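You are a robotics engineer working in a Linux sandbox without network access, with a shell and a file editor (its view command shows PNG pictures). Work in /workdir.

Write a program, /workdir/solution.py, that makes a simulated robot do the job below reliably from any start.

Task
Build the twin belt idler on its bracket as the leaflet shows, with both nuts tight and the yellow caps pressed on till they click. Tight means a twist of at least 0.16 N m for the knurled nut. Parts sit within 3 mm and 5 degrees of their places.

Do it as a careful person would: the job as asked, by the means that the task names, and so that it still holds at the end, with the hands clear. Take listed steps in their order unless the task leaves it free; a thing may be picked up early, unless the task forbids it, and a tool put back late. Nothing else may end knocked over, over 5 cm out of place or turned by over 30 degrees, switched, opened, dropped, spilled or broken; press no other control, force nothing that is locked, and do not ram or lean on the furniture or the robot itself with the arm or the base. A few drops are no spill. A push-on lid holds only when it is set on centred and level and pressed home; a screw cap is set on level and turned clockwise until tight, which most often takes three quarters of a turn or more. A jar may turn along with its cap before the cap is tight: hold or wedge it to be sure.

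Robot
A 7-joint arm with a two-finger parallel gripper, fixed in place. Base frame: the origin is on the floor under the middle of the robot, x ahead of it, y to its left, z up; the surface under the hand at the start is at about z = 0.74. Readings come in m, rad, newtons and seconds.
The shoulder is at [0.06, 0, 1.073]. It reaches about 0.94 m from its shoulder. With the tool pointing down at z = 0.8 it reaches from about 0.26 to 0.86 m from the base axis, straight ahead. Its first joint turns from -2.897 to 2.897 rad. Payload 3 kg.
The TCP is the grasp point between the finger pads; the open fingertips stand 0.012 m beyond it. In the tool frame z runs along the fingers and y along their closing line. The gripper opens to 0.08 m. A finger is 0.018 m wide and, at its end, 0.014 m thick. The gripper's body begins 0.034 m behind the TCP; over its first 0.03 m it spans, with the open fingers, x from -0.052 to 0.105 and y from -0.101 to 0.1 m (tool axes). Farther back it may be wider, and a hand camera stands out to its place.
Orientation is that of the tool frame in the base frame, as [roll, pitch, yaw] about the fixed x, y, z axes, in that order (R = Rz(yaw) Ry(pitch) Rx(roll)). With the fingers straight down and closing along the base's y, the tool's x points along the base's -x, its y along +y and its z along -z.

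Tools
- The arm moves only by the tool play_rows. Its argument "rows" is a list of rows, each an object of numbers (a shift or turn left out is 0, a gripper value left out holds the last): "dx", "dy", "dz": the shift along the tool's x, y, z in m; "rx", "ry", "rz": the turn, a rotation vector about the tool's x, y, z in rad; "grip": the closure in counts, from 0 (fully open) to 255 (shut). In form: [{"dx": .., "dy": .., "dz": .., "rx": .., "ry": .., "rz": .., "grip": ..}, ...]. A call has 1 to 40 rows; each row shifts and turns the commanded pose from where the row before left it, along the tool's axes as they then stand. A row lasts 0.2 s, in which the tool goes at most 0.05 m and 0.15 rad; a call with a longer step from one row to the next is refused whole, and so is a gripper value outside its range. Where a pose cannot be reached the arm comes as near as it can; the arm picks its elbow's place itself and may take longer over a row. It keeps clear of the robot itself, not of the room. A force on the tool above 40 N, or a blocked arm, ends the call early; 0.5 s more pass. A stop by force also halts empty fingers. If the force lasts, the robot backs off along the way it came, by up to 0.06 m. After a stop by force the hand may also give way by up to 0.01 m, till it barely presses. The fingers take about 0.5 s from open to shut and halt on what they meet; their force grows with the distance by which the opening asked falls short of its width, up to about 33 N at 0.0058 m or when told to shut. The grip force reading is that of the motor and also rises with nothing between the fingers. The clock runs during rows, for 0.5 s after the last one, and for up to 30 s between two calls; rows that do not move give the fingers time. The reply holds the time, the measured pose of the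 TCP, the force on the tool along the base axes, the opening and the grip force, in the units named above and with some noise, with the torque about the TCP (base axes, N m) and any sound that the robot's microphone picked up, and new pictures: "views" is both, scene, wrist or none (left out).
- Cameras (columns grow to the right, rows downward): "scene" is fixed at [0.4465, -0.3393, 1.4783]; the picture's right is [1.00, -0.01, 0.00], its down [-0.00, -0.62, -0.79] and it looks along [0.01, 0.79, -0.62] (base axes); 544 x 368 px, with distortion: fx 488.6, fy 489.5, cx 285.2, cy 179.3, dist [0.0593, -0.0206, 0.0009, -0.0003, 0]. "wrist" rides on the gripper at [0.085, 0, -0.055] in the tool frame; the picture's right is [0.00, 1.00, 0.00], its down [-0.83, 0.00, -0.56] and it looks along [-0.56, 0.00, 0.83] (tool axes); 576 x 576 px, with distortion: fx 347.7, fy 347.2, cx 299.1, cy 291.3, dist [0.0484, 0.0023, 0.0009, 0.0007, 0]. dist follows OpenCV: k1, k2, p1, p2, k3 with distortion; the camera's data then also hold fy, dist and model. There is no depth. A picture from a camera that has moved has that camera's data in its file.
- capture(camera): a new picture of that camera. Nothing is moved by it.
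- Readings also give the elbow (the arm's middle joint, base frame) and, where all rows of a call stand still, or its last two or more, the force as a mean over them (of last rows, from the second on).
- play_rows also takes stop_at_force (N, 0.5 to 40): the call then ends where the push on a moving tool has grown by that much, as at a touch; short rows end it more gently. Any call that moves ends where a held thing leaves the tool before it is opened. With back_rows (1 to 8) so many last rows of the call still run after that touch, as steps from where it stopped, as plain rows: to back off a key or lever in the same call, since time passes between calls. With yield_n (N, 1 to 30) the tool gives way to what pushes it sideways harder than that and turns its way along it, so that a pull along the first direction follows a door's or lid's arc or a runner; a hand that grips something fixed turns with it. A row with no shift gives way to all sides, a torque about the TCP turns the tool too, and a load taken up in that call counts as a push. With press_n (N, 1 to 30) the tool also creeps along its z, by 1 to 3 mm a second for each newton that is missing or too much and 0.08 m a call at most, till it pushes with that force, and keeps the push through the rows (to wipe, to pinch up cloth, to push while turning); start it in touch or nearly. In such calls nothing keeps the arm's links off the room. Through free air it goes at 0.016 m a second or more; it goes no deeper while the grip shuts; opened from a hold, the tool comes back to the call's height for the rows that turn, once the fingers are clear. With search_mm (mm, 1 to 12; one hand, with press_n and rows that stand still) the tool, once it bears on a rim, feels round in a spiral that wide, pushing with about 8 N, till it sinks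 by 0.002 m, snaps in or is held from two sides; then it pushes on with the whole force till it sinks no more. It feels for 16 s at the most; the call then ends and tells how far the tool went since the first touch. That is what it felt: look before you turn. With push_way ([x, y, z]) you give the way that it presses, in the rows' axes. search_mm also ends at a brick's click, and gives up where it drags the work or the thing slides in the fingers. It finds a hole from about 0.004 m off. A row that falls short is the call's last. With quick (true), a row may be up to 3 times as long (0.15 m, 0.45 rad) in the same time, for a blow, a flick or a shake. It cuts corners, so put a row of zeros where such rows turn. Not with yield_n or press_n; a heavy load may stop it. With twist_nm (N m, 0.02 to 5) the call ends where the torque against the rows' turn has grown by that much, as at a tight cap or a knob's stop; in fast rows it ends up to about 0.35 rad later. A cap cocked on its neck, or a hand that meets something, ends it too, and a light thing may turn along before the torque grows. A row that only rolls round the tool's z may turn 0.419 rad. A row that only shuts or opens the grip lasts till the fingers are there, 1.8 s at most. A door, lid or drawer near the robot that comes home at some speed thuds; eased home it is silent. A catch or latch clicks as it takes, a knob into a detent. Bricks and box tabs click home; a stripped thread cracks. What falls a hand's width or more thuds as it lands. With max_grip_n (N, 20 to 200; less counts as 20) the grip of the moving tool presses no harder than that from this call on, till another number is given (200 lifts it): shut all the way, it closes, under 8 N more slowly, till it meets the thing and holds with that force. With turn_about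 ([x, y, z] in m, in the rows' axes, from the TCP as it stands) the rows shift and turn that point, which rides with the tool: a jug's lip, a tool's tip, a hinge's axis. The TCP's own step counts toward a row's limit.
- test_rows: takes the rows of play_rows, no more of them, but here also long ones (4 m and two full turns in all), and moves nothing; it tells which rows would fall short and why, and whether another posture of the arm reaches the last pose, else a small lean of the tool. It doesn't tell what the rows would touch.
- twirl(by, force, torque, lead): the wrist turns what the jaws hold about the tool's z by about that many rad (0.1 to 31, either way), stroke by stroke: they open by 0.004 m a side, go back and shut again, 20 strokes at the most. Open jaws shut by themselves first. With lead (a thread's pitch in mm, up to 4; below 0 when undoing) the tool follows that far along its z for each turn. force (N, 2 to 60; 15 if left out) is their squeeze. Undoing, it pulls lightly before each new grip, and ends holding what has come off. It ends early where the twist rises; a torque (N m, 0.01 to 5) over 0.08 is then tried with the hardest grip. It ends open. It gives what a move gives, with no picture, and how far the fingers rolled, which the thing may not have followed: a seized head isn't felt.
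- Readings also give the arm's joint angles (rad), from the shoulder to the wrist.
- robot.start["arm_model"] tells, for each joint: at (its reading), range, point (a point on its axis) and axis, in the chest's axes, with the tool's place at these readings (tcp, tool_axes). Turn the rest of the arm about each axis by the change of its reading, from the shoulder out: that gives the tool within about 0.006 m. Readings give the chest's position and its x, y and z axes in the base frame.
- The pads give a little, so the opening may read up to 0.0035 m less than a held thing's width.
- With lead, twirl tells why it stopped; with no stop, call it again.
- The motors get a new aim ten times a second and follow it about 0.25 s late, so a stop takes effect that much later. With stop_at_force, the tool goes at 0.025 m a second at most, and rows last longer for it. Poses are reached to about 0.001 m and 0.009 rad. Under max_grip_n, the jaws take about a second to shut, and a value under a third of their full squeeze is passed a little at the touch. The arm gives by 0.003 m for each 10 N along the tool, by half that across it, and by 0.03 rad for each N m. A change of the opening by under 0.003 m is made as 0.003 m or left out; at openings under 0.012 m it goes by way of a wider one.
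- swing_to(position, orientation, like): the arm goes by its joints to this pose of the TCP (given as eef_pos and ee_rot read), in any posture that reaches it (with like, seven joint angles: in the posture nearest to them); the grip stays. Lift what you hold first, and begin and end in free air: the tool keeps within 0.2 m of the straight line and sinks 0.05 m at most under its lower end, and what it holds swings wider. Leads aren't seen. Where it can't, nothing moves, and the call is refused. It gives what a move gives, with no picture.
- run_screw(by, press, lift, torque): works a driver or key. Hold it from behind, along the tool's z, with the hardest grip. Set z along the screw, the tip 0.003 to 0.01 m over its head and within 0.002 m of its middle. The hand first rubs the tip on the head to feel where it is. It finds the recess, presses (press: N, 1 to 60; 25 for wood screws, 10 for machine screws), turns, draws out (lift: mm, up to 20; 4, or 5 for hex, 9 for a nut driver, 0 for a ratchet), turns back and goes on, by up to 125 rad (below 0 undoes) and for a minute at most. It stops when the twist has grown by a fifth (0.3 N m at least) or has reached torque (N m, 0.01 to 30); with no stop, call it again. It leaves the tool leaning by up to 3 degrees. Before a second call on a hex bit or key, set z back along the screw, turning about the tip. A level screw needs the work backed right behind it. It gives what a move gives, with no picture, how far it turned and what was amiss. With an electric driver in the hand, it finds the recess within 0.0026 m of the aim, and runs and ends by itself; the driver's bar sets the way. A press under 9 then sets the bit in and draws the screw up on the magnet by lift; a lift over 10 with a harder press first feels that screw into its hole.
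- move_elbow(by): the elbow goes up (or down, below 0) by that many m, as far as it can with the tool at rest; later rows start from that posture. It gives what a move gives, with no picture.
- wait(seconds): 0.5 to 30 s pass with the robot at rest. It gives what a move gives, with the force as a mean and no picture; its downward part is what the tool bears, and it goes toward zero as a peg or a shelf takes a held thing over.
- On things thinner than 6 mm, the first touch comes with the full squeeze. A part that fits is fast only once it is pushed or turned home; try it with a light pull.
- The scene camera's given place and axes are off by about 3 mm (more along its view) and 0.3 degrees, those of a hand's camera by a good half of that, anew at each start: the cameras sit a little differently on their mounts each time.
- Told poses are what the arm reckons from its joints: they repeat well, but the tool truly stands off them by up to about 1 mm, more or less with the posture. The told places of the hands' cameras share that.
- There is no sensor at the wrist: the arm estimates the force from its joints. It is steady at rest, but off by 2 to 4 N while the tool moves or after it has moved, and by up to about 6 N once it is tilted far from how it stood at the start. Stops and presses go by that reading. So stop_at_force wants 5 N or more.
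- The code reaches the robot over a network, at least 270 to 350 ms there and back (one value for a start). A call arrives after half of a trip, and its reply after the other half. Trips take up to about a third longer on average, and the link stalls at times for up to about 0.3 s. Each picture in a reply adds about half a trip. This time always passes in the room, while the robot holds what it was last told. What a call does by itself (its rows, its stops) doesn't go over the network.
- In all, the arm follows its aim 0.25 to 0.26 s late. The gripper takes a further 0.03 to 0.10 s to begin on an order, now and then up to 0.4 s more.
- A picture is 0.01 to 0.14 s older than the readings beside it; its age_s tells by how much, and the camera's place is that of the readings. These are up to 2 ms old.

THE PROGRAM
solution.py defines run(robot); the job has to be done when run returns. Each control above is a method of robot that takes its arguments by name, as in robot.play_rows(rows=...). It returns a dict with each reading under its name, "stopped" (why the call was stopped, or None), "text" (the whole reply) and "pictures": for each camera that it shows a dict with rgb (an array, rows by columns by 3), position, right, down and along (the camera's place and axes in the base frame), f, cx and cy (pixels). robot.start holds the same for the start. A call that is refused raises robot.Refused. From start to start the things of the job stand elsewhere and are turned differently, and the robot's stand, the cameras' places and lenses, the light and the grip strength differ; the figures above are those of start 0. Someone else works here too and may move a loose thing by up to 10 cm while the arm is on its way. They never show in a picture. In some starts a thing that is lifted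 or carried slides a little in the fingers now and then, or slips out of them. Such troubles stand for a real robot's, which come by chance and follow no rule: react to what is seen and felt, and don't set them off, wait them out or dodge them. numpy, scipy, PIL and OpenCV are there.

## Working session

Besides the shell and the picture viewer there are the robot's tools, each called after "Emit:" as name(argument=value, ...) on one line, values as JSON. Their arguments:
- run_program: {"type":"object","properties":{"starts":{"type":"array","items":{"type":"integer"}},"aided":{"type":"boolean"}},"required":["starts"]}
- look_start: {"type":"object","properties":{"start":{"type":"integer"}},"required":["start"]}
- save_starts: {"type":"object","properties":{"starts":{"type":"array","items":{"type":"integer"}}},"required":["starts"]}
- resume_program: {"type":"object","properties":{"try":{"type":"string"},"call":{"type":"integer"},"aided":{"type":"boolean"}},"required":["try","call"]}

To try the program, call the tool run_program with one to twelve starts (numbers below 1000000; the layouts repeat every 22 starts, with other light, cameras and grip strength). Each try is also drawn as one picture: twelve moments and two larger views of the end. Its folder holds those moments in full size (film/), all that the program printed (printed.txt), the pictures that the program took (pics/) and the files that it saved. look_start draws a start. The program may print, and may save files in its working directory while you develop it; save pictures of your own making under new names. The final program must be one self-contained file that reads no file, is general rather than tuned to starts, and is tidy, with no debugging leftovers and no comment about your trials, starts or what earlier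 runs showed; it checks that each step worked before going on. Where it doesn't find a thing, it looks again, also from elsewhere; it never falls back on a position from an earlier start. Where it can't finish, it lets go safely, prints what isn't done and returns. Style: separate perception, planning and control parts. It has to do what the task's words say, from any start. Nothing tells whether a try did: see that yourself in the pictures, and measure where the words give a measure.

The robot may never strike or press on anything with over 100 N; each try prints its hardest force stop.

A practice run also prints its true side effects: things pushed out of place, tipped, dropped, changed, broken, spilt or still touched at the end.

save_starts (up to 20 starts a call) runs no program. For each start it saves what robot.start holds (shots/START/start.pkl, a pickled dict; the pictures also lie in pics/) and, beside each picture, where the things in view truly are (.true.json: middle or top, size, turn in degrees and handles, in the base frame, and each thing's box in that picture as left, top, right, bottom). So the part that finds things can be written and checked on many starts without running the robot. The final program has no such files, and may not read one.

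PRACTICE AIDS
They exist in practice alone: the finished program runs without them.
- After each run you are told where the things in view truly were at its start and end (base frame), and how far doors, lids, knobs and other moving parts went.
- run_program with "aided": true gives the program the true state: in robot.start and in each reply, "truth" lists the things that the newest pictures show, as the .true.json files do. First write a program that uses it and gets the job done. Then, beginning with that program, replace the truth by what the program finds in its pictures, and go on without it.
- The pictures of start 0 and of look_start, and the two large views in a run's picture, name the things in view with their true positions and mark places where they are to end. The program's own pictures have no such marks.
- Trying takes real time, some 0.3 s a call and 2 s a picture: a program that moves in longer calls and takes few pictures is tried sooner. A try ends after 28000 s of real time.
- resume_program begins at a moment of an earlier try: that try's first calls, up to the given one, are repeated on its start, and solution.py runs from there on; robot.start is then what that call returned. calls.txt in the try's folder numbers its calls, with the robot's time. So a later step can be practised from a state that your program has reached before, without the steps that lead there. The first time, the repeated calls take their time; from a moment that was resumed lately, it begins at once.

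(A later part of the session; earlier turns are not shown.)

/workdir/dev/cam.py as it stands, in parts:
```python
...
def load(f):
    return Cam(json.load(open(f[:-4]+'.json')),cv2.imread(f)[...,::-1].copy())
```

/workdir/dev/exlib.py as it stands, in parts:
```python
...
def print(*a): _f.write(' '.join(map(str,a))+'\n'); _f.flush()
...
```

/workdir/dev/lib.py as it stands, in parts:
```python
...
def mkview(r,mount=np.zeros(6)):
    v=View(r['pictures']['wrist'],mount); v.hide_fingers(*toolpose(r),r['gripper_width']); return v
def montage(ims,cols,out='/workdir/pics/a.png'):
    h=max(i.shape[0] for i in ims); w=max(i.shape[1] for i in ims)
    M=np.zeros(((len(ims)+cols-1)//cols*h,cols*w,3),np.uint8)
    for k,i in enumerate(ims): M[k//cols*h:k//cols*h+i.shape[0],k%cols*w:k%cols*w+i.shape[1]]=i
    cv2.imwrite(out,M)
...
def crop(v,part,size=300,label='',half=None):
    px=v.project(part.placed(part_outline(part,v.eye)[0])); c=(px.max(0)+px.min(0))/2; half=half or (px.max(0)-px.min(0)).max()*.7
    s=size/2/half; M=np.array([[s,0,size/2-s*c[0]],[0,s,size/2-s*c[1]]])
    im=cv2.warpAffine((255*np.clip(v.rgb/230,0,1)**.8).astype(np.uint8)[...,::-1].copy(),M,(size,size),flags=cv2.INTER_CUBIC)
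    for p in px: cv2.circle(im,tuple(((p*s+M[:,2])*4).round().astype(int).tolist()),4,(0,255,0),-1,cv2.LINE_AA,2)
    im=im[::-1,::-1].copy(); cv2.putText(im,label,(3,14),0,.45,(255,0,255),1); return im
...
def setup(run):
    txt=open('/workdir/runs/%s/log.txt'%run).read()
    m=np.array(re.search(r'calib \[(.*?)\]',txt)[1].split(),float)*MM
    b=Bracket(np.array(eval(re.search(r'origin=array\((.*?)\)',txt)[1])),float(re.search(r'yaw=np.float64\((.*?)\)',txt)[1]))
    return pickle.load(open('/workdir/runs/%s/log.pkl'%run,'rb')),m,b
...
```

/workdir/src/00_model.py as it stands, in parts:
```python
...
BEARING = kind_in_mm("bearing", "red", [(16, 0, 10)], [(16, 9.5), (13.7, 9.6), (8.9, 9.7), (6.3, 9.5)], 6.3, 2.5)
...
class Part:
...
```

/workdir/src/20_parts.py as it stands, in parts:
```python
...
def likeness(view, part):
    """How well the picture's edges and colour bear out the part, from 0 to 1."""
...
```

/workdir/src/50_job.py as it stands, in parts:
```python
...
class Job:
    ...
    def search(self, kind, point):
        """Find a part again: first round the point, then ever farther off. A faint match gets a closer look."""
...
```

Emit:
run_program(starts=[119,117,121,122,123,124])

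```text
start 119: the program ran to its end; ended at 532 s after 168 calls; force stops 0; side effects: none; picture: runs/022_start119/film.png
truly, at the start (base frame, m): spacer ring middle [0.612, 0.455, 0.753], turned -92.0 degrees; ball bearing middle [0.693, 0.46, 0.753], turned -92.0 degrees; ball bearing middle [0.689, 0.337, 0.753], turned -92.0 degrees; distance tube middle [0.609, 0.335, 0.755], turned -92.0 degrees; plain pulley middle [0.777, -0.232, 0.764], turned -109.0 degrees; dust shield middle [0.7, -0.205, 0.753], turned -109.0 degrees; rubber mount middle [0.771, 0.41, 0.758], turned -92.0 degrees; mount liner middle [0.732, -0.397, 0.761], turned -109.0 degrees; spacer ring middle [0.611, 0.395, 0.753], turned -92.0 degrees; ball bearing middle [0.691, 0.398, 0.753], turned -92.0 degrees; ball bearing middle [0.688, 0.275, 0.753], turned -92.0 degrees; distance tube middle [0.608, 0.28, 0.755], turned -92.0 degrees; ribbed pulley middle [0.747, -0.317, 0.764], turned -109.0 degrees; dust shield middle [0.671, -0.285, 0.753], turned -109.0 degrees; rubber mount middle [0.769, 0.32, 0.758], turned -92.0 degrees; mount liner middle [0.675, -0.377, 0.761], turned -109.0 degrees
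truly, at the end (base frame, m): ball bearing middle [0.74, 0.092, 0.777], turned -120.0 degrees; ball bearing middle [0.633, 0.134, 0.745], turned -102.0 degrees; distance tube middle [0.74, 0.092, 0.789], turned -115.0 degrees; plain pulley middle [0.74, 0.092, 0.789], turned -83.0 degrees; dust shield middle [0.7, -0.205, 0.753], turned -109.0 degrees; rubber mount middle [0.74, 0.144, 0.76], turned -140.0 degrees; mount liner middle [0.74, 0.144, 0.766], turned -90.0 degrees; ball bearing middle [0.74, 0.008, 0.777], turned -125.0 degrees; ball bearing middle [0.688, 0.274, 0.753], turned -92.0 degrees; distance tube middle [0.74, 0.008, 0.789], turned -118.0 degrees; ribbed pulley middle [0.74, 0.008, 0.789], turned -84.0 degrees; dust shield middle [0.671, -0.285, 0.753], turned -109.0 degrees; rubber mount middle [0.74, -0.043, 0.76], turned -97.0 degrees; mount liner middle [0.74, -0.043, 0.766], turned -64.0 degrees; knurled nut middle [0.634, -0.169, 0.754], turned -109.0 degrees; thread cap middle [0.592, -0.289, 0.755], turned -109.0 degrees
left rubber mount: the rubber mount is no longer where it was
left bearing: the arm did not get there (stopped in row 3: the held thing left the tool; the commanded pose is now the measured one)
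left bearing: the bearing is not on its seat
left bearing: the arm did not get there (out of reach)
left bearing: the arm did not get there (out of reach)
left bearing: the arm did not get there (out of reach)
left bearing: the arm did not get there (out of reach)
Stopped: the left bearing cannot be fitted. Not fitted: left bearing, right bearing, left shield, right shield, left nut, right nut, left cap, right cap.

start 117: the program ran to its end; ended at 593 s after 184 calls; force stops 0; side effects: none; picture: runs/022_start117/film.png
truly, at the start (base frame, m): spacer ring middle [0.104, 0.745, 0.753], turned -36.0 degrees; ball bearing middle [0.144, 0.815, 0.753], turned -36.0 degrees; ball bearing middle [0.245, 0.742, 0.753], turned -36.0 degrees; distance tube middle [0.201, 0.675, 0.755], turned -36.0 degrees; plain pulley middle [0.675, 0.389, 0.764], turned -42.0 degrees; dust shield middle [0.62, 0.328, 0.753], turned -42.0 degrees; rubber mount middle [0.23, 0.851, 0.758], turned -36.0 degrees; mount liner middle [0.81, 0.285, 0.761], turned -42.0 degrees; spacer ring middle [0.153, 0.71, 0.753], turned -36.0 degrees; ball bearing middle [0.195, 0.778, 0.753], turned -36.0 degrees; ball bearing middle [0.295, 0.706, 0.753], turned -36.0 degrees; distance tube middle [0.246, 0.643, 0.755], turned -36.0 degrees; ribbed pulley middle [0.742, 0.329, 0.764], turned -42.0 degrees; dust shield middle [0.684, 0.271, 0.753], turned -42.0 degrees; rubber mount middle [0.303, 0.798, 0.758], turned -36.0 degrees; mount liner middle [0.77, 0.24, 0.761], turned -42.0 degrees
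truly, at the end (base frame, m): ball bearing middle [0.458, 0.589, 0.801], turned -56.0 degrees; plain pulley middle [0.458, 0.588, 0.789], turned -18.0 degrees; dust shield middle [0.62, 0.328, 0.753], turned -42.0 degrees; rubber mount middle [0.554, 0.492, 0.76], turned -54.0 degrees; mount liner middle [0.422, 0.625, 0.766], turned -31.0 degrees; ball bearing middle [0.517, 0.529, 0.777], turned -72.0 degrees; ball bearing middle [0.277, 0.44, 0.745], turned -12.0 degrees; distance tube middle [0.517, 0.529, 0.789], turned -61.0 degrees; ribbed pulley middle [0.518, 0.529, 0.789], turned -18.0 degrees; dust shield middle [0.684, 0.271, 0.753], turned -42.0 degrees; rubber mount middle [0.422, 0.625, 0.76], turned -78.0 degrees; mount liner middle [0.554, 0.492, 0.766], turned -4.0 degrees; knurled nut middle [0.562, 0.28, 0.754], turned -42.0 degrees; thread cap middle [0.657, 0.196, 0.755], turned -42.0 degrees; knurled nut middle [0.61, 0.238, 0.754], turned -42.0 degrees; thread cap middle [0.698, 0.159, 0.755], turned -42.0 degrees
left rubber mount: the rubber mount is not in the fingers as it should be
right rubber mount: the rubber mount is no longer where it was
right bearing: the bearing is not on its seat
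right bearing: the arm did not get there (out of reach)
right bearing: the arm did not get there (out of reach)
right bearing: the arm did not get there (out of reach)
right bearing: the arm did not get there (out of reach)
right bearing: the arm did not get there (out of reach)
Stopped: the right bearing cannot be fitted. Not fitted: right bearing, left shield, right shield, left nut, right nut, left cap, right cap.

start 121: the program ran to its end; ended at 420 s after 152 calls; force stops 0; side effects: none; picture: runs/022_start121/film.png
truly, at the start (base frame, m): spacer ring middle [0.078, 0.663, 0.753], turned -16.0 degrees; ball bearing middle [0.092, 0.743, 0.753], turned -16.0 degrees; ball bearing middle [0.212, 0.709, 0.753], turned -16.0 degrees; distance tube middle [0.194, 0.631, 0.755], turned -16.0 degrees; plain pulley middle [0.641, 0.399, 0.764], turned -43.0 degrees; dust shield middle [0.584, 0.339, 0.753], turned -43.0 degrees; rubber mount middle [0.16, 0.806, 0.758], turned -16.0 degrees; mount liner middle [0.772, 0.291, 0.761], turned -43.0 degrees; spacer ring middle [0.136, 0.647, 0.753], turned -16.0 degrees; ball bearing middle [0.152, 0.726, 0.753], turned -16.0 degrees; ball bearing middle [0.271, 0.692, 0.753], turned -16.0 degrees; distance tube middle [0.247, 0.616, 0.755], turned -16.0 degrees; ribbed pulley middle [0.706, 0.337, 0.764], turned -43.0 degrees; dust shield middle [0.646, 0.281, 0.753], turned -43.0 degrees; rubber mount middle [0.247, 0.782, 0.758], turned -16.0 degrees; mount liner middle [0.731, 0.247, 0.761], turned -43.0 degrees
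truly, at the end (base frame, m): ball bearing middle [0.458, 0.588, 0.777], turned -48.0 degrees; ball bearing middle [0.344, 0.527, 0.745], turned -4.0 degrees; distance tube middle [0.458, 0.588, 0.789], turned -38.0 degrees; plain pulley middle [0.458, 0.589, 0.789], turned -22.0 degrees; dust shield middle [0.584, 0.339, 0.753], turned -43.0 degrees; rubber mount middle [0.422, 0.625, 0.76], turned -67.0 degrees; mount liner middle [0.422, 0.625, 0.766], turned -34.0 degrees; ball bearing middle [0.518, 0.529, 0.777], turned -50.0 degrees; ball bearing middle [0.271, 0.692, 0.753], turned -16.0 degrees; distance tube middle [0.518, 0.529, 0.789], turned -41.0 degrees; ribbed pulley middle [0.518, 0.529, 0.789], turned -23.0 degrees; dust shield middle [0.646, 0.281, 0.753], turned -43.0 degrees; rubber mount middle [0.554, 0.492, 0.76], turned -34.0 degrees; mount liner middle [0.555, 0.492, 0.766], turned -11.0 degrees; knurled nut middle [0.525, 0.294, 0.754], turned -43.0 degrees; thread cap middle [0.617, 0.206, 0.755], turned -43.0 degrees
left bearing: the bearing is not on its seat
left bearing: the arm did not get there (out of reach)
left bearing: the arm did not get there (out of reach)
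left bearing: the arm did not get there (out of reach)
left bearing: the arm did not get there (out of reach)
left bearing: the arm did not get there (out of reach)
Stopped: the left bearing cannot be fitted. Not fitted: left bearing, right bearing, left shield, right shield, left nut, right nut, left cap, right cap.

start 122: the program ran to its end; ended at 832 s after 316 calls; force stops 0; side effects: none; picture: runs/022_start122/film.png
truly, at the start (base frame, m): spacer ring middle [0.123, 0.686, 0.753], turned -27.0 degrees; ball bearing middle [0.153, 0.761, 0.753], turned -27.0 degrees; ball bearing middle [0.263, 0.703, 0.753], turned -27.0 degrees; distance tube middle [0.23, 0.63, 0.755], turned -27.0 degrees; plain pulley middle [0.672, 0.419, 0.764], turned -55.0 degrees; dust shield middle [0.605, 0.372, 0.753], turned -55.0 degrees; rubber mount middle [0.233, 0.809, 0.758], turned -27.0 degrees; mount liner middle [0.78, 0.287, 0.761], turned -55.0 degrees; spacer ring middle [0.176, 0.658, 0.753], turned -27.0 degrees; ball bearing middle [0.208, 0.732, 0.753], turned -27.0 degrees; ball bearing middle [0.318, 0.675, 0.753], turned -27.0 degrees; distance tube middle [0.278, 0.605, 0.755], turned -27.0 degrees; ribbed pulley middle [0.724, 0.345, 0.764], turned -55.0 degrees; dust shield middle [0.654, 0.302, 0.753], turned -55.0 degrees; rubber mount middle [0.312, 0.768, 0.758], turned -27.0 degrees; mount liner middle [0.731, 0.252, 0.761], turned -55.0 degrees
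truly, at the end (base frame, m): plain pulley middle [0.458, 0.588, 0.789], turned -33.0 degrees; dust shield middle [0.517, 0.529, 0.811], turned -39.0 degrees; rubber mount middle [0.421, 0.625, 0.76], turned -81.0 degrees; mount liner middle [0.421, 0.625, 0.766], turned -51.0 degrees; ribbed pulley middle [0.517, 0.529, 0.789], turned -33.0 degrees; dust shield middle [0.458, 0.588, 0.811], turned -26.0 degrees; rubber mount middle [0.554, 0.492, 0.76], turned -39.0 degrees; mount liner middle [0.553, 0.492, 0.766], turned -19.0 degrees; knurled nut middle [0.517, 0.529, 0.823], turned -41.0 degrees; thread cap middle [0.517, 0.529, 0.836], turned -29.0 degrees; knurled nut middle [0.458, 0.588, 0.823], turned -28.0 degrees; thread cap middle [0.458, 0.588, 0.836], turned -17.0 degrees; idler bracket middle [0.487, 0.559, 0.793], turned -45.0 degrees; idler leaflet middle [0.628, 0.766, 0.873], turned -54.0 degrees; pulley parts board middle [0.655, 0.308, 0.75], turned -55.0 degrees; bearing parts board middle [0.233, 0.713, 0.744], turned -28.0 degrees
left bearing: the bearing is not on its seat
The idler is built: both nuts are tight and both caps have clicked.

start 123: the program ran to its end; ended at 531 s after 163 calls; force stops 0; side effects: none; picture: runs/022_start123/film.png
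truly, at the start (base frame, m): spacer ring middle [0.142, 0.755, 0.753], turned -50.0 degrees; ball bearing middle [0.198, 0.813, 0.753], turned -50.0 degrees; ball bearing middle [0.278, 0.717, 0.753], turned -50.0 degrees; distance tube middle [0.219, 0.663, 0.755], turned -50.0 degrees; plain pulley middle [0.671, 0.425, 0.764], turned -46.0 degrees; dust shield middle [0.613, 0.368, 0.753], turned -46.0 degrees; rubber mount middle [0.29, 0.827, 0.758], turned -50.0 degrees; mount liner middle [0.799, 0.311, 0.761], turned -46.0 degrees; spacer ring middle [0.18, 0.709, 0.753], turned -50.0 degrees; ball bearing middle [0.238, 0.765, 0.753], turned -50.0 degrees; ball bearing middle [0.317, 0.67, 0.753], turned -50.0 degrees; distance tube middle [0.254, 0.621, 0.755], turned -50.0 degrees; ribbed pulley middle [0.734, 0.36, 0.764], turned -46.0 degrees; dust shield middle [0.672, 0.307, 0.753], turned -46.0 degrees; rubber mount middle [0.348, 0.758, 0.758], turned -50.0 degrees; mount liner middle [0.756, 0.27, 0.761], turned -46.0 degrees
truly, at the end (base frame, m): ball bearing middle [0.458, 0.588, 0.777], turned -77.0 degrees; ball bearing middle [0.35, 0.514, 0.745], turned -45.0 degrees; distance tube middle [0.458, 0.588, 0.789], turned -86.0 degrees; plain pulley middle [0.459, 0.588, 0.789], turned -27.0 degrees; dust shield middle [0.613, 0.368, 0.753], turned -46.0 degrees; rubber mount middle [0.422, 0.625, 0.76], turned -100.0 degrees; mount liner middle [0.422, 0.625, 0.766], turned -37.0 degrees; ball bearing middle [0.518, 0.529, 0.777], turned -78.0 degrees; ball bearing middle [0.317, 0.67, 0.753], turned -50.0 degrees; distance tube middle [0.518, 0.529, 0.789], turned -74.0 degrees; ribbed pulley middle [0.518, 0.529, 0.789], turned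 -25.0 degrees; dust shield middle [0.672, 0.307, 0.753], turned -46.0 degrees; rubber mount middle [0.554, 0.492, 0.76], turned -57.0 degrees; mount liner middle [0.554, 0.492, 0.766], turned -11.0 degrees; knurled nut middle [0.551, 0.324, 0.754], turned -46.0 degrees; thread cap middle [0.64, 0.233, 0.755], turned -46.0 degrees
left rubber mount: the fingers missed the rubber mount
left bearing: the bearing is not on its seat
left bearing: the arm did not get there (out of reach)
left bearing: the arm did not get there (out of reach)
left bearing: the arm did not get there (out of reach)
left bearing: the arm did not get there (out of reach)
left bearing: the arm did not get there (out of reach)
Stopped: the left bearing cannot be fitted. Not fitted: left bearing, right bearing, left shield, right shield, left nut, right nut, left cap, right cap.

start 124: the program ran to its end; ended at 855 s after 316 calls; force stops 0; side effects: none; picture: runs/022_start124/film.png
truly, at the start (base frame, m): spacer ring middle [0.112, 0.68, 0.753], turned -32.0 degrees; ball bearing middle [0.148, 0.752, 0.753], turned -32.0 degrees; ball bearing middle [0.253, 0.686, 0.753], turned -32.0 degrees; distance tube middle [0.213, 0.616, 0.755], turned -32.0 degrees; plain pulley middle [0.673, 0.397, 0.764], turned -57.0 degrees; dust shield middle [0.605, 0.352, 0.753], turned -57.0 degrees; rubber mount middle [0.231, 0.794, 0.758], turned -32.0 degrees; mount liner middle [0.777, 0.261, 0.761], turned -57.0 degrees; spacer ring middle [0.162, 0.648, 0.753], turned -32.0 degrees; ball bearing middle [0.2, 0.719, 0.753], turned -32.0 degrees; ball bearing middle [0.305, 0.652, 0.753], turned -32.0 degrees; distance tube middle [0.26, 0.586, 0.755], turned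 -32.0 degrees; ribbed pulley middle [0.723, 0.322, 0.764], turned -57.0 degrees; dust shield middle [0.651, 0.281, 0.753], turned -57.0 degrees; rubber mount middle [0.307, 0.746, 0.758], turned -32.0 degrees; mount liner middle [0.726, 0.229, 0.761], turned -57.0 degrees
truly, at the end (base frame, m): plain pulley middle [0.459, 0.589, 0.789], turned -34.0 degrees; dust shield middle [0.518, 0.529, 0.811], turned -41.0 degrees; rubber mount middle [0.422, 0.625, 0.76], turned -87.0 degrees; mount liner middle [0.423, 0.625, 0.766], turned -52.0 degrees; ribbed pulley middle [0.518, 0.529, 0.789], turned -34.0 degrees; dust shield middle [0.459, 0.588, 0.811], turned -26.0 degrees; rubber mount middle [0.554, 0.492, 0.76], turned -39.0 degrees; mount liner middle [0.555, 0.492, 0.766], turned -16.0 degrees; knurled nut middle [0.518, 0.528, 0.823], turned -58.0 degrees; thread cap middle [0.518, 0.528, 0.836], turned -29.0 degrees; knurled nut middle [0.459, 0.588, 0.823], turned -29.0 degrees; thread cap middle [0.459, 0.588, 0.836], turned -16.0 degrees; idler bracket middle [0.488, 0.558, 0.793], turned -45.0 degrees; idler leaflet middle [0.681, 0.674, 0.873], turned -42.0 degrees; bearing parts board middle [0.223, 0.698, 0.744], turned -32.0 degrees; pulley parts board middle [0.652, 0.287, 0.75], turned -57.0 degrees
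left bearing: the bearing is not on its seat
The idler is built: both nuts are tight and both caps have clicked.
```

```bash
cd /workdir && cat /tmp/stray.txt; grep -h "^OVER" runs/022_*/log.txt | python3 -c "
import sys,re,numpy as np
from collections import defaultdict
D=defaultdict(list)
for l in sys.stdin:
    v=np.array(re.search(r'\[(.*)\]',l)[1].split(),float); D[l.split('[')[0].split(None,2)[2]].append('%.1f/%.1f/%s'%(np.hypot(*v[:2]),v[2],l.split()[-1][2:]))
for k in D: print(k,*D[k])
"; grep -A22 "^RESCUE" runs/022_start121/log.txt | cut -c1-190 | head -40
```

```text
1 tube          12.4s score 0.61 n3 tilt  11 err 2.0 true [0.278, 0.629, 0.755] tilt 0
1 cap           11.8s score 0.79 n3 tilt  16 err -1.0 no truth
2 rubber mount  29.4s score 0.72 n3 tilt 177 err 0.7 true [0.488, 0.548, 0.772] tilt 180
2 liner         17.1s score 0.59 n3 tilt   0 err 0.3 true [0.692, 0.38, 0.761] tilt 0
2 spacer        8.5s score 0.65 n3 tilt  91 err 0.4 true [0.242, 0.631, 0.76] tilt 90
2 bearing       10.3s score 0.56 n3 tilt  24 err 0.4 true [0.163, 0.741, 0.759] tilt 25
2 plain pulley  22.6s score 0.58 n3 tilt  86 err 4.8 true [0.614, 0.543, 0.768] tilt 90
2 shield        26.6s score 0.66 n3 tilt 140 err 160.5 true [0.518, 0.529, 0.774] tilt 5
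2 nut           12.6s score 0.73 n3 tilt  18 err -1.0 no truth
2 cap           12.0s score 0.81 n3 tilt  16 err -1.0 no truth
3 rubber mount  27.7s score 0.58 n3 tilt   2 err 2.5 true [0.431, 0.624, 0.772] tilt 0
3 liner         14.5s score 0.44 n3 tilt  73 err 2.2 true [0.653, 0.48, 0.749] tilt 73
3 bearing       11.2s score 0.68 n3 tilt   2 err 1.5 true [0.25, 0.739, 0.753] tilt 0
3 tube          15.8s score 0.56 n3 tilt  89 err 1.4 true [0.361, 0.595, 0.749] tilt 90
3 plain pulley  25.1s score 0.74 n3 tilt   1 err 2.3 true [0.639, 0.458, 0.756] tilt 0
3 shield        39.1s score 0.59 n3 tilt  30 err 192.2 true [0.447, 0.562, 0.767] tilt 180
3 cap           10.2s score 0.80 n3 tilt  13 err -1.0 no truth
5 liner         13.5s score 0.44 n3 tilt  76 err 0.7 true [0.679, 0.209, 0.749] tilt 73
5 nut           9.6s score 0.79 n3 tilt   7 err -1.0 no truth
5 cap           12.8s score 0.96 n3 tilt 180 err -1.0 no truth
6 bearing       11.6s score 0.50 n3 tilt  28 err 0.5 true [0.203, 0.73, 0.76] tilt 29
7 liner         15.5s score 0.43 n3 tilt  68 err 2.1 true [0.829, 0.273, 0.757] tilt 73
7 spacer        5.7s score 0.29 n3 tilt  65 err 10.9 true [0.191, 0.673, 0.76] tilt 90
7 ribbed pulley 23.7s score 0.72 n3 tilt  10 err 0.7 true [0.621, 0.424, 0.761] tilt 11
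7 nut           12.1s score 0.71 n3 tilt  27 err -1.0 no truth

rubber mount  0.3/-0.1/84 0.2/-0.1/86 0.4/-0.2/86 0.2/0.1/87 0.4/0.1/85 0.1/-0.0/86 0.2/-0.2/86 0.2/-0.1/85 0.3/-0.5/84 0.3/-0.3/85 0.4/-0.1/85 0.2/0.0/85
liner  0.2/0.1/87 0.2/-0.2/87 0.3/-0.2/87 0.3/0.1/86 0.4/-0.0/87 0.6/0.2/88 0.4/-0.0/88 0.2/-0.1/88 0.5/-0.4/85 0.4/-0.3/85 0.2/0.2/89 0.3/0.1/87
spacer  0.3/-0.2/83 0.2/-0.2/82 0.2/-0.2/86 0.3/-0.2/86 0.1/-0.1/82 0.2/-0.1/82 0.4/-0.4/83 0.3/-0.1/83 0.4/-0.4/82 0.2/-0.2/81 0.4/-0.2/84 0.2/-0.2/81
bearing  0.4/0.1/73 0.2/-0.4/75 0.1/-0.6/82 0.4/5.6/90 0.2/5.8/91 0.2/-0.2/76 0.3/-0.3/77 0.4/5.7/78 0.5/5.7/81 0.2/-0.4/74 0.3/-0.2/75 0.3/5.7/80 0.4/5.6/81 0.3/-0.2/73 0.2/-0.1/74 0.3/5.9/77 0.4/5.8/76 0.3/-0.3/82 0.4/-0.3/91 0.3/-0.2/71 0.3/-0.4/73 0.5/5.3/82 0.5/5.2/81 0.2/-0.3/76 0.4/-0.1/73 0.5/5.9/81 0.5/5.8/81 0.4/-0.4/85 0.4/-0.4/91
tube  0.2/-0.9/59 0.1/-1.0/60 0.1/-0.9/63 0.0/-1.2/64 0.1/-1.0/61 0.1/-0.9/64 0.3/-0.8/60 0.1/-0.8/60 0.3/-1.2/57 0.2/-0.8/57 0.2/-1.1/64 0.3/-1.1/63
plain pulley  0.2/-0.7/79 0.5/-0.6/80 0.3/-0.5/81 0.6/-0.5/81 0.5/-0.7/77 0.6/-0.5/79
ribbed pulley  0.6/-0.7/83 0.7/-0.8/83 0.1/-0.5/83 0.5/-0.7/77 0.4/-1.0/81 0.7/-0.5/81
shield  0.2/-0.4/80 0.3/-0.3/82 0.1/-0.5/82 0.3/-0.4/82
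nut  0.1/-0.1/77 0.2/-0.2/74 0.0/0.0/77 0.2/-0.2/77
cap  0.1/1.0/84 0.2/1.0/84 0.1/0.9/84 0.1/0.8/84
RESCUE Pose(tcp=array([0.4561, 0.5869, 0.8194]), heading=np.float64(6.875476477906126), lean=np.float64(0.8049999999999999)) 5.898428152071257
  #142 t404/356 27 {'views': 'wrist'} [0.456, 0.5868, 0.8698] F [-1.3, 2.9, 1.5] T -0.12 q7 -1.243 w 0.0442 0.1 
hover [ 0.3934 -0.0089 -0.0164] 0.94
  #143 t408/358 14 {'stop_at_force': 12} [0.456, 0.5871, 0.8201] F [1.3, 1.4, 0.0] T 0.17 q7 -1.204 w 0.0442 0.0 
  #144 t409/362 2 {'views': 'wrist'} [0.4561, 0.587, 0.82] F [1.5, 1.3, -0.3] T 0.2 q7 -1.204 w 0.0307 27.6 
PARK Pose(tcp=array([0.3369, 0.5024, 0.759 ]), heading=np.float64(7.350274259622019), lean=np.float64(0.8050000877421044)) 0.8050000877421044
  #145 t412/367 11  [0.3623, 0.52, 0.8742] F [0.5, 0.2, -0.7] T 0.06 q7 -2.871 w 0.0307 28.3 ['out of reach, approached as far as the arm can: row 6 (row 6: joint 6 at its end (1 is at the s
TROUBLE the arm did not get there (out of reach)
PARK Pose(tcp=array([0.3369, 0.5024, 0.759 ]), heading=np.float64(7.350274259622019), lean=np.float64(0.8050000877421044)) 0.8050000877421044
  #146 t413/368 7  [0.3573, 0.5179, 0.8752] F [-0.8, 2.0, -0.4] T 0.03 q7 -2.985 w 0.0307 27.8 ['out of reach, approached as far as the arm can: row 2 (row 2: joint 6 at its end (1 is at the
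TROUBLE the arm did not get there (out of reach)
PARK Pose(tcp=array([0.3369, 0.5024, 0.759 ]), heading=np.float64(7.350274259622019), lean=np.float64(0.8050000877421044)) 0.8050000877421044
  #147 t414/369 6  [0.355, 0.5161, 0.876] F [0.0, 0.4, -0.1] T -0.07 q7 -2.985 w 0.0307 28.3 ['out of reach, approached as far as the arm can: row 1 (row 1: joint 6 at its end (1 is at the s
TROUBLE the arm did not get there (out of reach)
PARK Pose(tcp=array([0.3369, 0.5024, 0.759 ]), heading=np.float64(7.350274259622019), lean=np.float64(0.8050000877421044)) 0.8050000877421044
  #148 t415/370 6  [0.3534, 0.5148, 0.876] F [0.3, 0.8, -0.4] T 0.1 q7 -3.023 w 0.0307 28.3 ['out of reach, approached as far as the arm can: row 1 (row 1: joint 6 at its end (1 is at the sh
TROUBLE the arm did not get there (out of reach)
PARK Pose(tcp=array([0.3369, 0.5024, 0.759 ]), heading=np.float64(7.350274259622019), lean=np.float64(0.8050000877421044)) 0.8050000877421044
  #149 t416/371 6  [0.3517, 0.5139, 0.8759] F [1.7, 1.0, 0.1] T 0.13 q7 -3.028 w 0.0307 27.4 ['out of reach, approached as far as the arm can: row 1 (row 1: joint 6 at its end (1 is at the s
TROUBLE the arm did not get there (out of reach)
PARK Pose(tcp=array([0.3369, 0.5024, 0.759 ]), heading=np.float64(7.350274259622019), lean=np.float64(0.8050000877421044)) 0.8050000877421044
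  #150 t417/371 6  [0.3497, 0.5125, 0.8769] F [0.7, 0.6, 0.3] T -0.06 q7 -3.028 w 0.0307 27.5 ['out of reach, approached as far as the arm can: row 1 (row 1: joint 6 at its end (1 is at the 
  #151 t418/372 2  [0.3498, 0.5125, 0.877] F [0.7, 0.6, 0.6] T -0.07 q7 -3.026 w 0.0438 0.1 ['heard: thud']
```

```bash
cd /workdir && cat dev/tags.py; cat > dev/v2.py <<'E'
from lib import *
ims=[]
for run in ('022_start121','022_start122','022_start117','022_start119'):
    L,m,b=setup(run)
    R=[(i,r) for i,r in enumerate(L) if r.get('tags',{}).get('name')=='bearing' and r['tags']['kind'] in('seat','over')][4:8]
    for i,r in R[:4]:
        t=r['tags']; v=mkview(r,m); p=Part(BEARING,t['foot'],axes=t['axes'],among=t['among'])
        ims.append(crop(v,p,250,'%s %s %.2f z%.1f'%(run[-3:],t['kind'],likeness(v,p),(p.foot[2]-b.origin[2])*1e3),half=75))
montage(ims,6)
E
python3 dev/v2.py
```

```text
from lib import *
import re
# tags.py run kind[,kind] [name-filter] [cols] [size]
ims=[]
for f in sorted(glob.glob('runs/'+sys.argv[1]+'/log.pkl')):
    L=pickle.load(open(f,'rb')); m=np.array(re.search(r'calib \[(.*?)\]',open(f[:-3]+'txt').read())[1].split(),float)*MM
    for i,r in enumerate(L):
        t=r.get('tags',{})
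        if t.get('kind') in sys.argv[2].split(',') and re.search(sys.argv[3],t['name']):
            k=[k for k in KINDS if k.name==t['name']][0]; v=mkview(r,m); p=Part(k,t['foot'],axes=t['axes'],among=t.get('among',()),squash=t.get('squash',0))
            ims.append(crop(v,p,size=int(sys.argv[5]),label='%s #%d %.2f'%(f.split('start')[1][:-8],i,likeness(v,p))))
montage(ims[:60],int(sys.argv[4]))
```

View /workdir/pics/a.png

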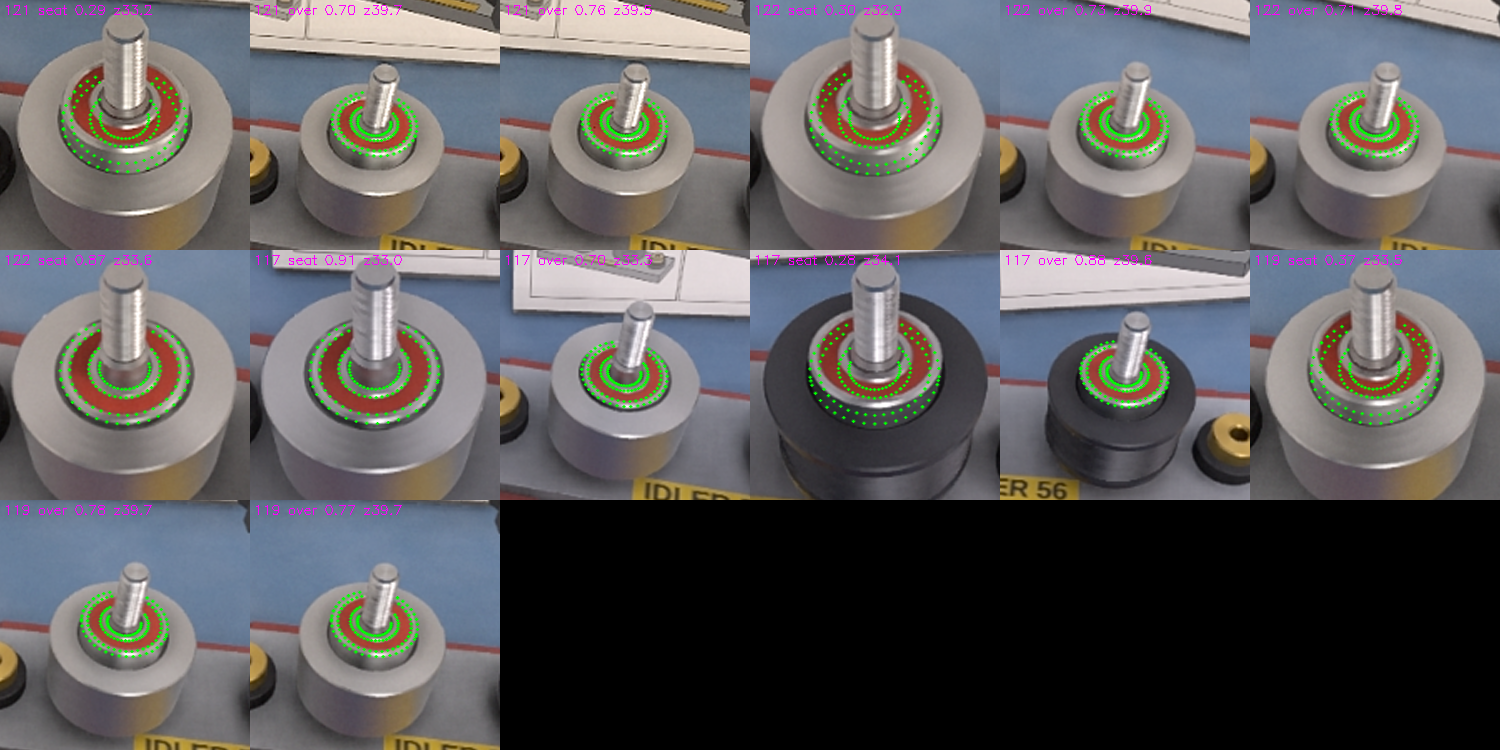

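```bash
cd /workdir && python3 - <<'E'
import pickle,numpy as np
L=pickle.load(open('runs/022_start121/log.pkl','rb'))
am=L[0]['arm_model']; print(am if not isinstance(am,dict) else '\n'.join('%s: %s'%(k,v if k!='joints' else '\n'.join(map(str,v))) for k,v in am.items()))
for i in (10,13,141,142,145,148): print(i,L[i]['eef_pos'],L[i]['joint angles'],L[i]['elbow'])
print([l for l in L[145]['text'].split('\n') if 'reach' in l or 'allow' in l])
E
grep -h "^TWIST\|^CAP\|^PARK\|^ROUND\|^RESC" runs/022_start12{2,4}/log.txt | cut -c1-150 | tr '\n' ';'; echo; grep -h -B2 -A7 "^TROUBLE the \(rubber\|fingers\|arm did not get there (st\)" runs/022_start1{17,19,23}/log.txt | grep -v "^refit" | cut -c1-170 | grep "^TROUBLE\|^ROUND\|^hold\|^hover\|^RESC"
```

```text
at: [1.35595, -0.35587, 0.02531, 2.48273, 0.01047, 1.01439, 1.37427]
range: [[-2.86234, 2.86234], [-1.72788, 1.72788], [-2.86234, 2.86234], [0.10472, 3.03687], [-2.86234, 2.86234], [-0.57596, 3.12414], [-3.64774, 2.07694]]
point: [[0.06, 0.0, 0.0], [0.06, 0.0, 0.0], [0.0365, -0.1076, 0.2962], [0.051, -0.0316, 0.3249], [0.1223, 0.3311, 0.1923], [0.1223, 0.3311, 0.1923], [0.1395, 0.4175, 0.0854]]
axis: [[0.0, 0.0, 1.0], [-0.977, 0.2132, 0.0], [-0.0743, -0.3405, 0.9373], [-0.9818, 0.19, -0.0088], [0.1659, 0.833, -0.5278], [-0.9807, 0.1954, 0.0], [0.0001, 0.0004, -1.0]]
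slides: [False, False, False, False, False, False, False]
tcp: [0.1396, 0.4175, -0.0146]
tool_axes: [[-1.0, 0.0001, -0.0001], [0.0001, 1.0, 0.0004], [0.0001, 0.0004, -1.0]]
10 [0.1601, 0.8047, 0.8233] [1.136, 1.035, 0.342, 1.382, -0.845, 0.227, -2.581] [0.1661, 0.2939, 1.168]
13 [0.4191, 0.6232, 0.8001] [1.244, 0.817, -0.272, 1.744, -0.963, 0.138, -1.649] [0.1719, 0.2629, 1.232]
141 [0.3938, 0.5641, 0.9217] [1.424, 0.529, -0.435, 1.78, 0.272, 0.888, -0.108] [0.127, 0.217, 1.3081]
142 [0.456, 0.5868, 0.8698] [1.667, 0.89, -0.915, 1.836, -1.18, -0.232, -1.243] [0.0988, 0.2819, 1.2331]
145 [0.3623, 0.52, 0.8742] [1.377, 0.527, -0.346, 2.41, -0.082, -0.571, -2.871] [0.1311, 0.2158, 1.307]
148 [0.3534, 0.5148, 0.876] [1.234, 0.487, -0.176, 2.442, -0.005, -0.571, -3.023] [0.1459, 0.2019, 1.314]
['out of reach, approached as far as the arm can: row 6 (row 6: joint 6 at its end (1 is at the shoulder); short by 0.031 m and 0.105 rad)', "joints allow a turn about the tool's z of: [5.411, -0.698]"]
RESCUE Pose(tcp=array([0.4562, 0.5858, 0.8192]), heading=np.float64(7.2762339097372974), lean=np.float64(0.8049999999999999)) 6.300070772097934;PARK Pose(tcp=array([0.3612, 0.4875, 0.7584]), heading=np.float64(7.300500469581552), lean=np.float64(0.8060032240577191)) 0.8060032240577191;ROUND bearing [0.3608 0.4879 0.7406] (array([0.3619, 0.4899, 0.7455]), 'tilt 0.02 score 0.89');TWIST 1;TWIST 2;TWIST 1;TWIST 2;CAP 16 {'snap', 'None'} -3.1;CAP 16 {'snap', 'None'} -3.3;RESCUE Pose(tcp=array([0.4565, 0.5858, 0.8183]), heading=np.float64(6.8742006531735), lean=np.float64(0.8049999999999999)) 5.89842666656539;PARK Pose(tcp=array([0.3619, 0.4872, 0.7581]), heading=np.float64(7.299285963974334), lean=np.float64(0.8060000877350458)) 0.8060000877350458;ROUND bearing [0.3618 0.4874 0.7397] (array([0.3643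, 0.4892, 0.7449]), 'tilt 0.01 score 0.89');TWIST 1;TWIST 2;TWIST 1;TWIST 2;CAP 16 {'None', 'snap'} -2.8;CAP 16 {'None', 'snap'} -2.7;
hold rubber mount d [ 0.5847 -0.0354  0.4465] tilt 0.000 score 0.58 px 2.6
TROUBLE the rubber mount is not in the fingers as it should be
hover [-0.1 -0.4  0. ] 0.00
TROUBLE the rubber mount is no longer where it was
ROUND rubber mount [0.3124 0.5133 0.7402] (array([0.3085, 0.5824, 0.7507]), 'tilt 0.01 score 0.88')
hover [4.1291 3.0275 0.1606] 0.00
TROUBLE the rubber mount is no longer where it was
ROUND rubber mount [0.7695 0.4084 0.7402] (array([0.7397, 0.4581, 0.7588]), 'tilt 0.01 score 0.89')
hold bearing d [-0.5108 -0.7465  0.0362] tilt -0.000 score 0.77 px 2.9
TROUBLE the arm did not get there (stopped in row 3: the held thing left the tool; the commanded pose is now the measured one)
ROUND bearing [0.6889 0.336  0.7402] (array([0.6907, 0.3331, 0.7533]), 'tilt 0.03 score 0.80')
TROUBLE the fingers missed the rubber mount
ROUND rubber mount [0.2889 0.8255 0.7402] (array([0.2321, 0.8432, 0.7576]), 'tilt 0.07 score 0.86')
```

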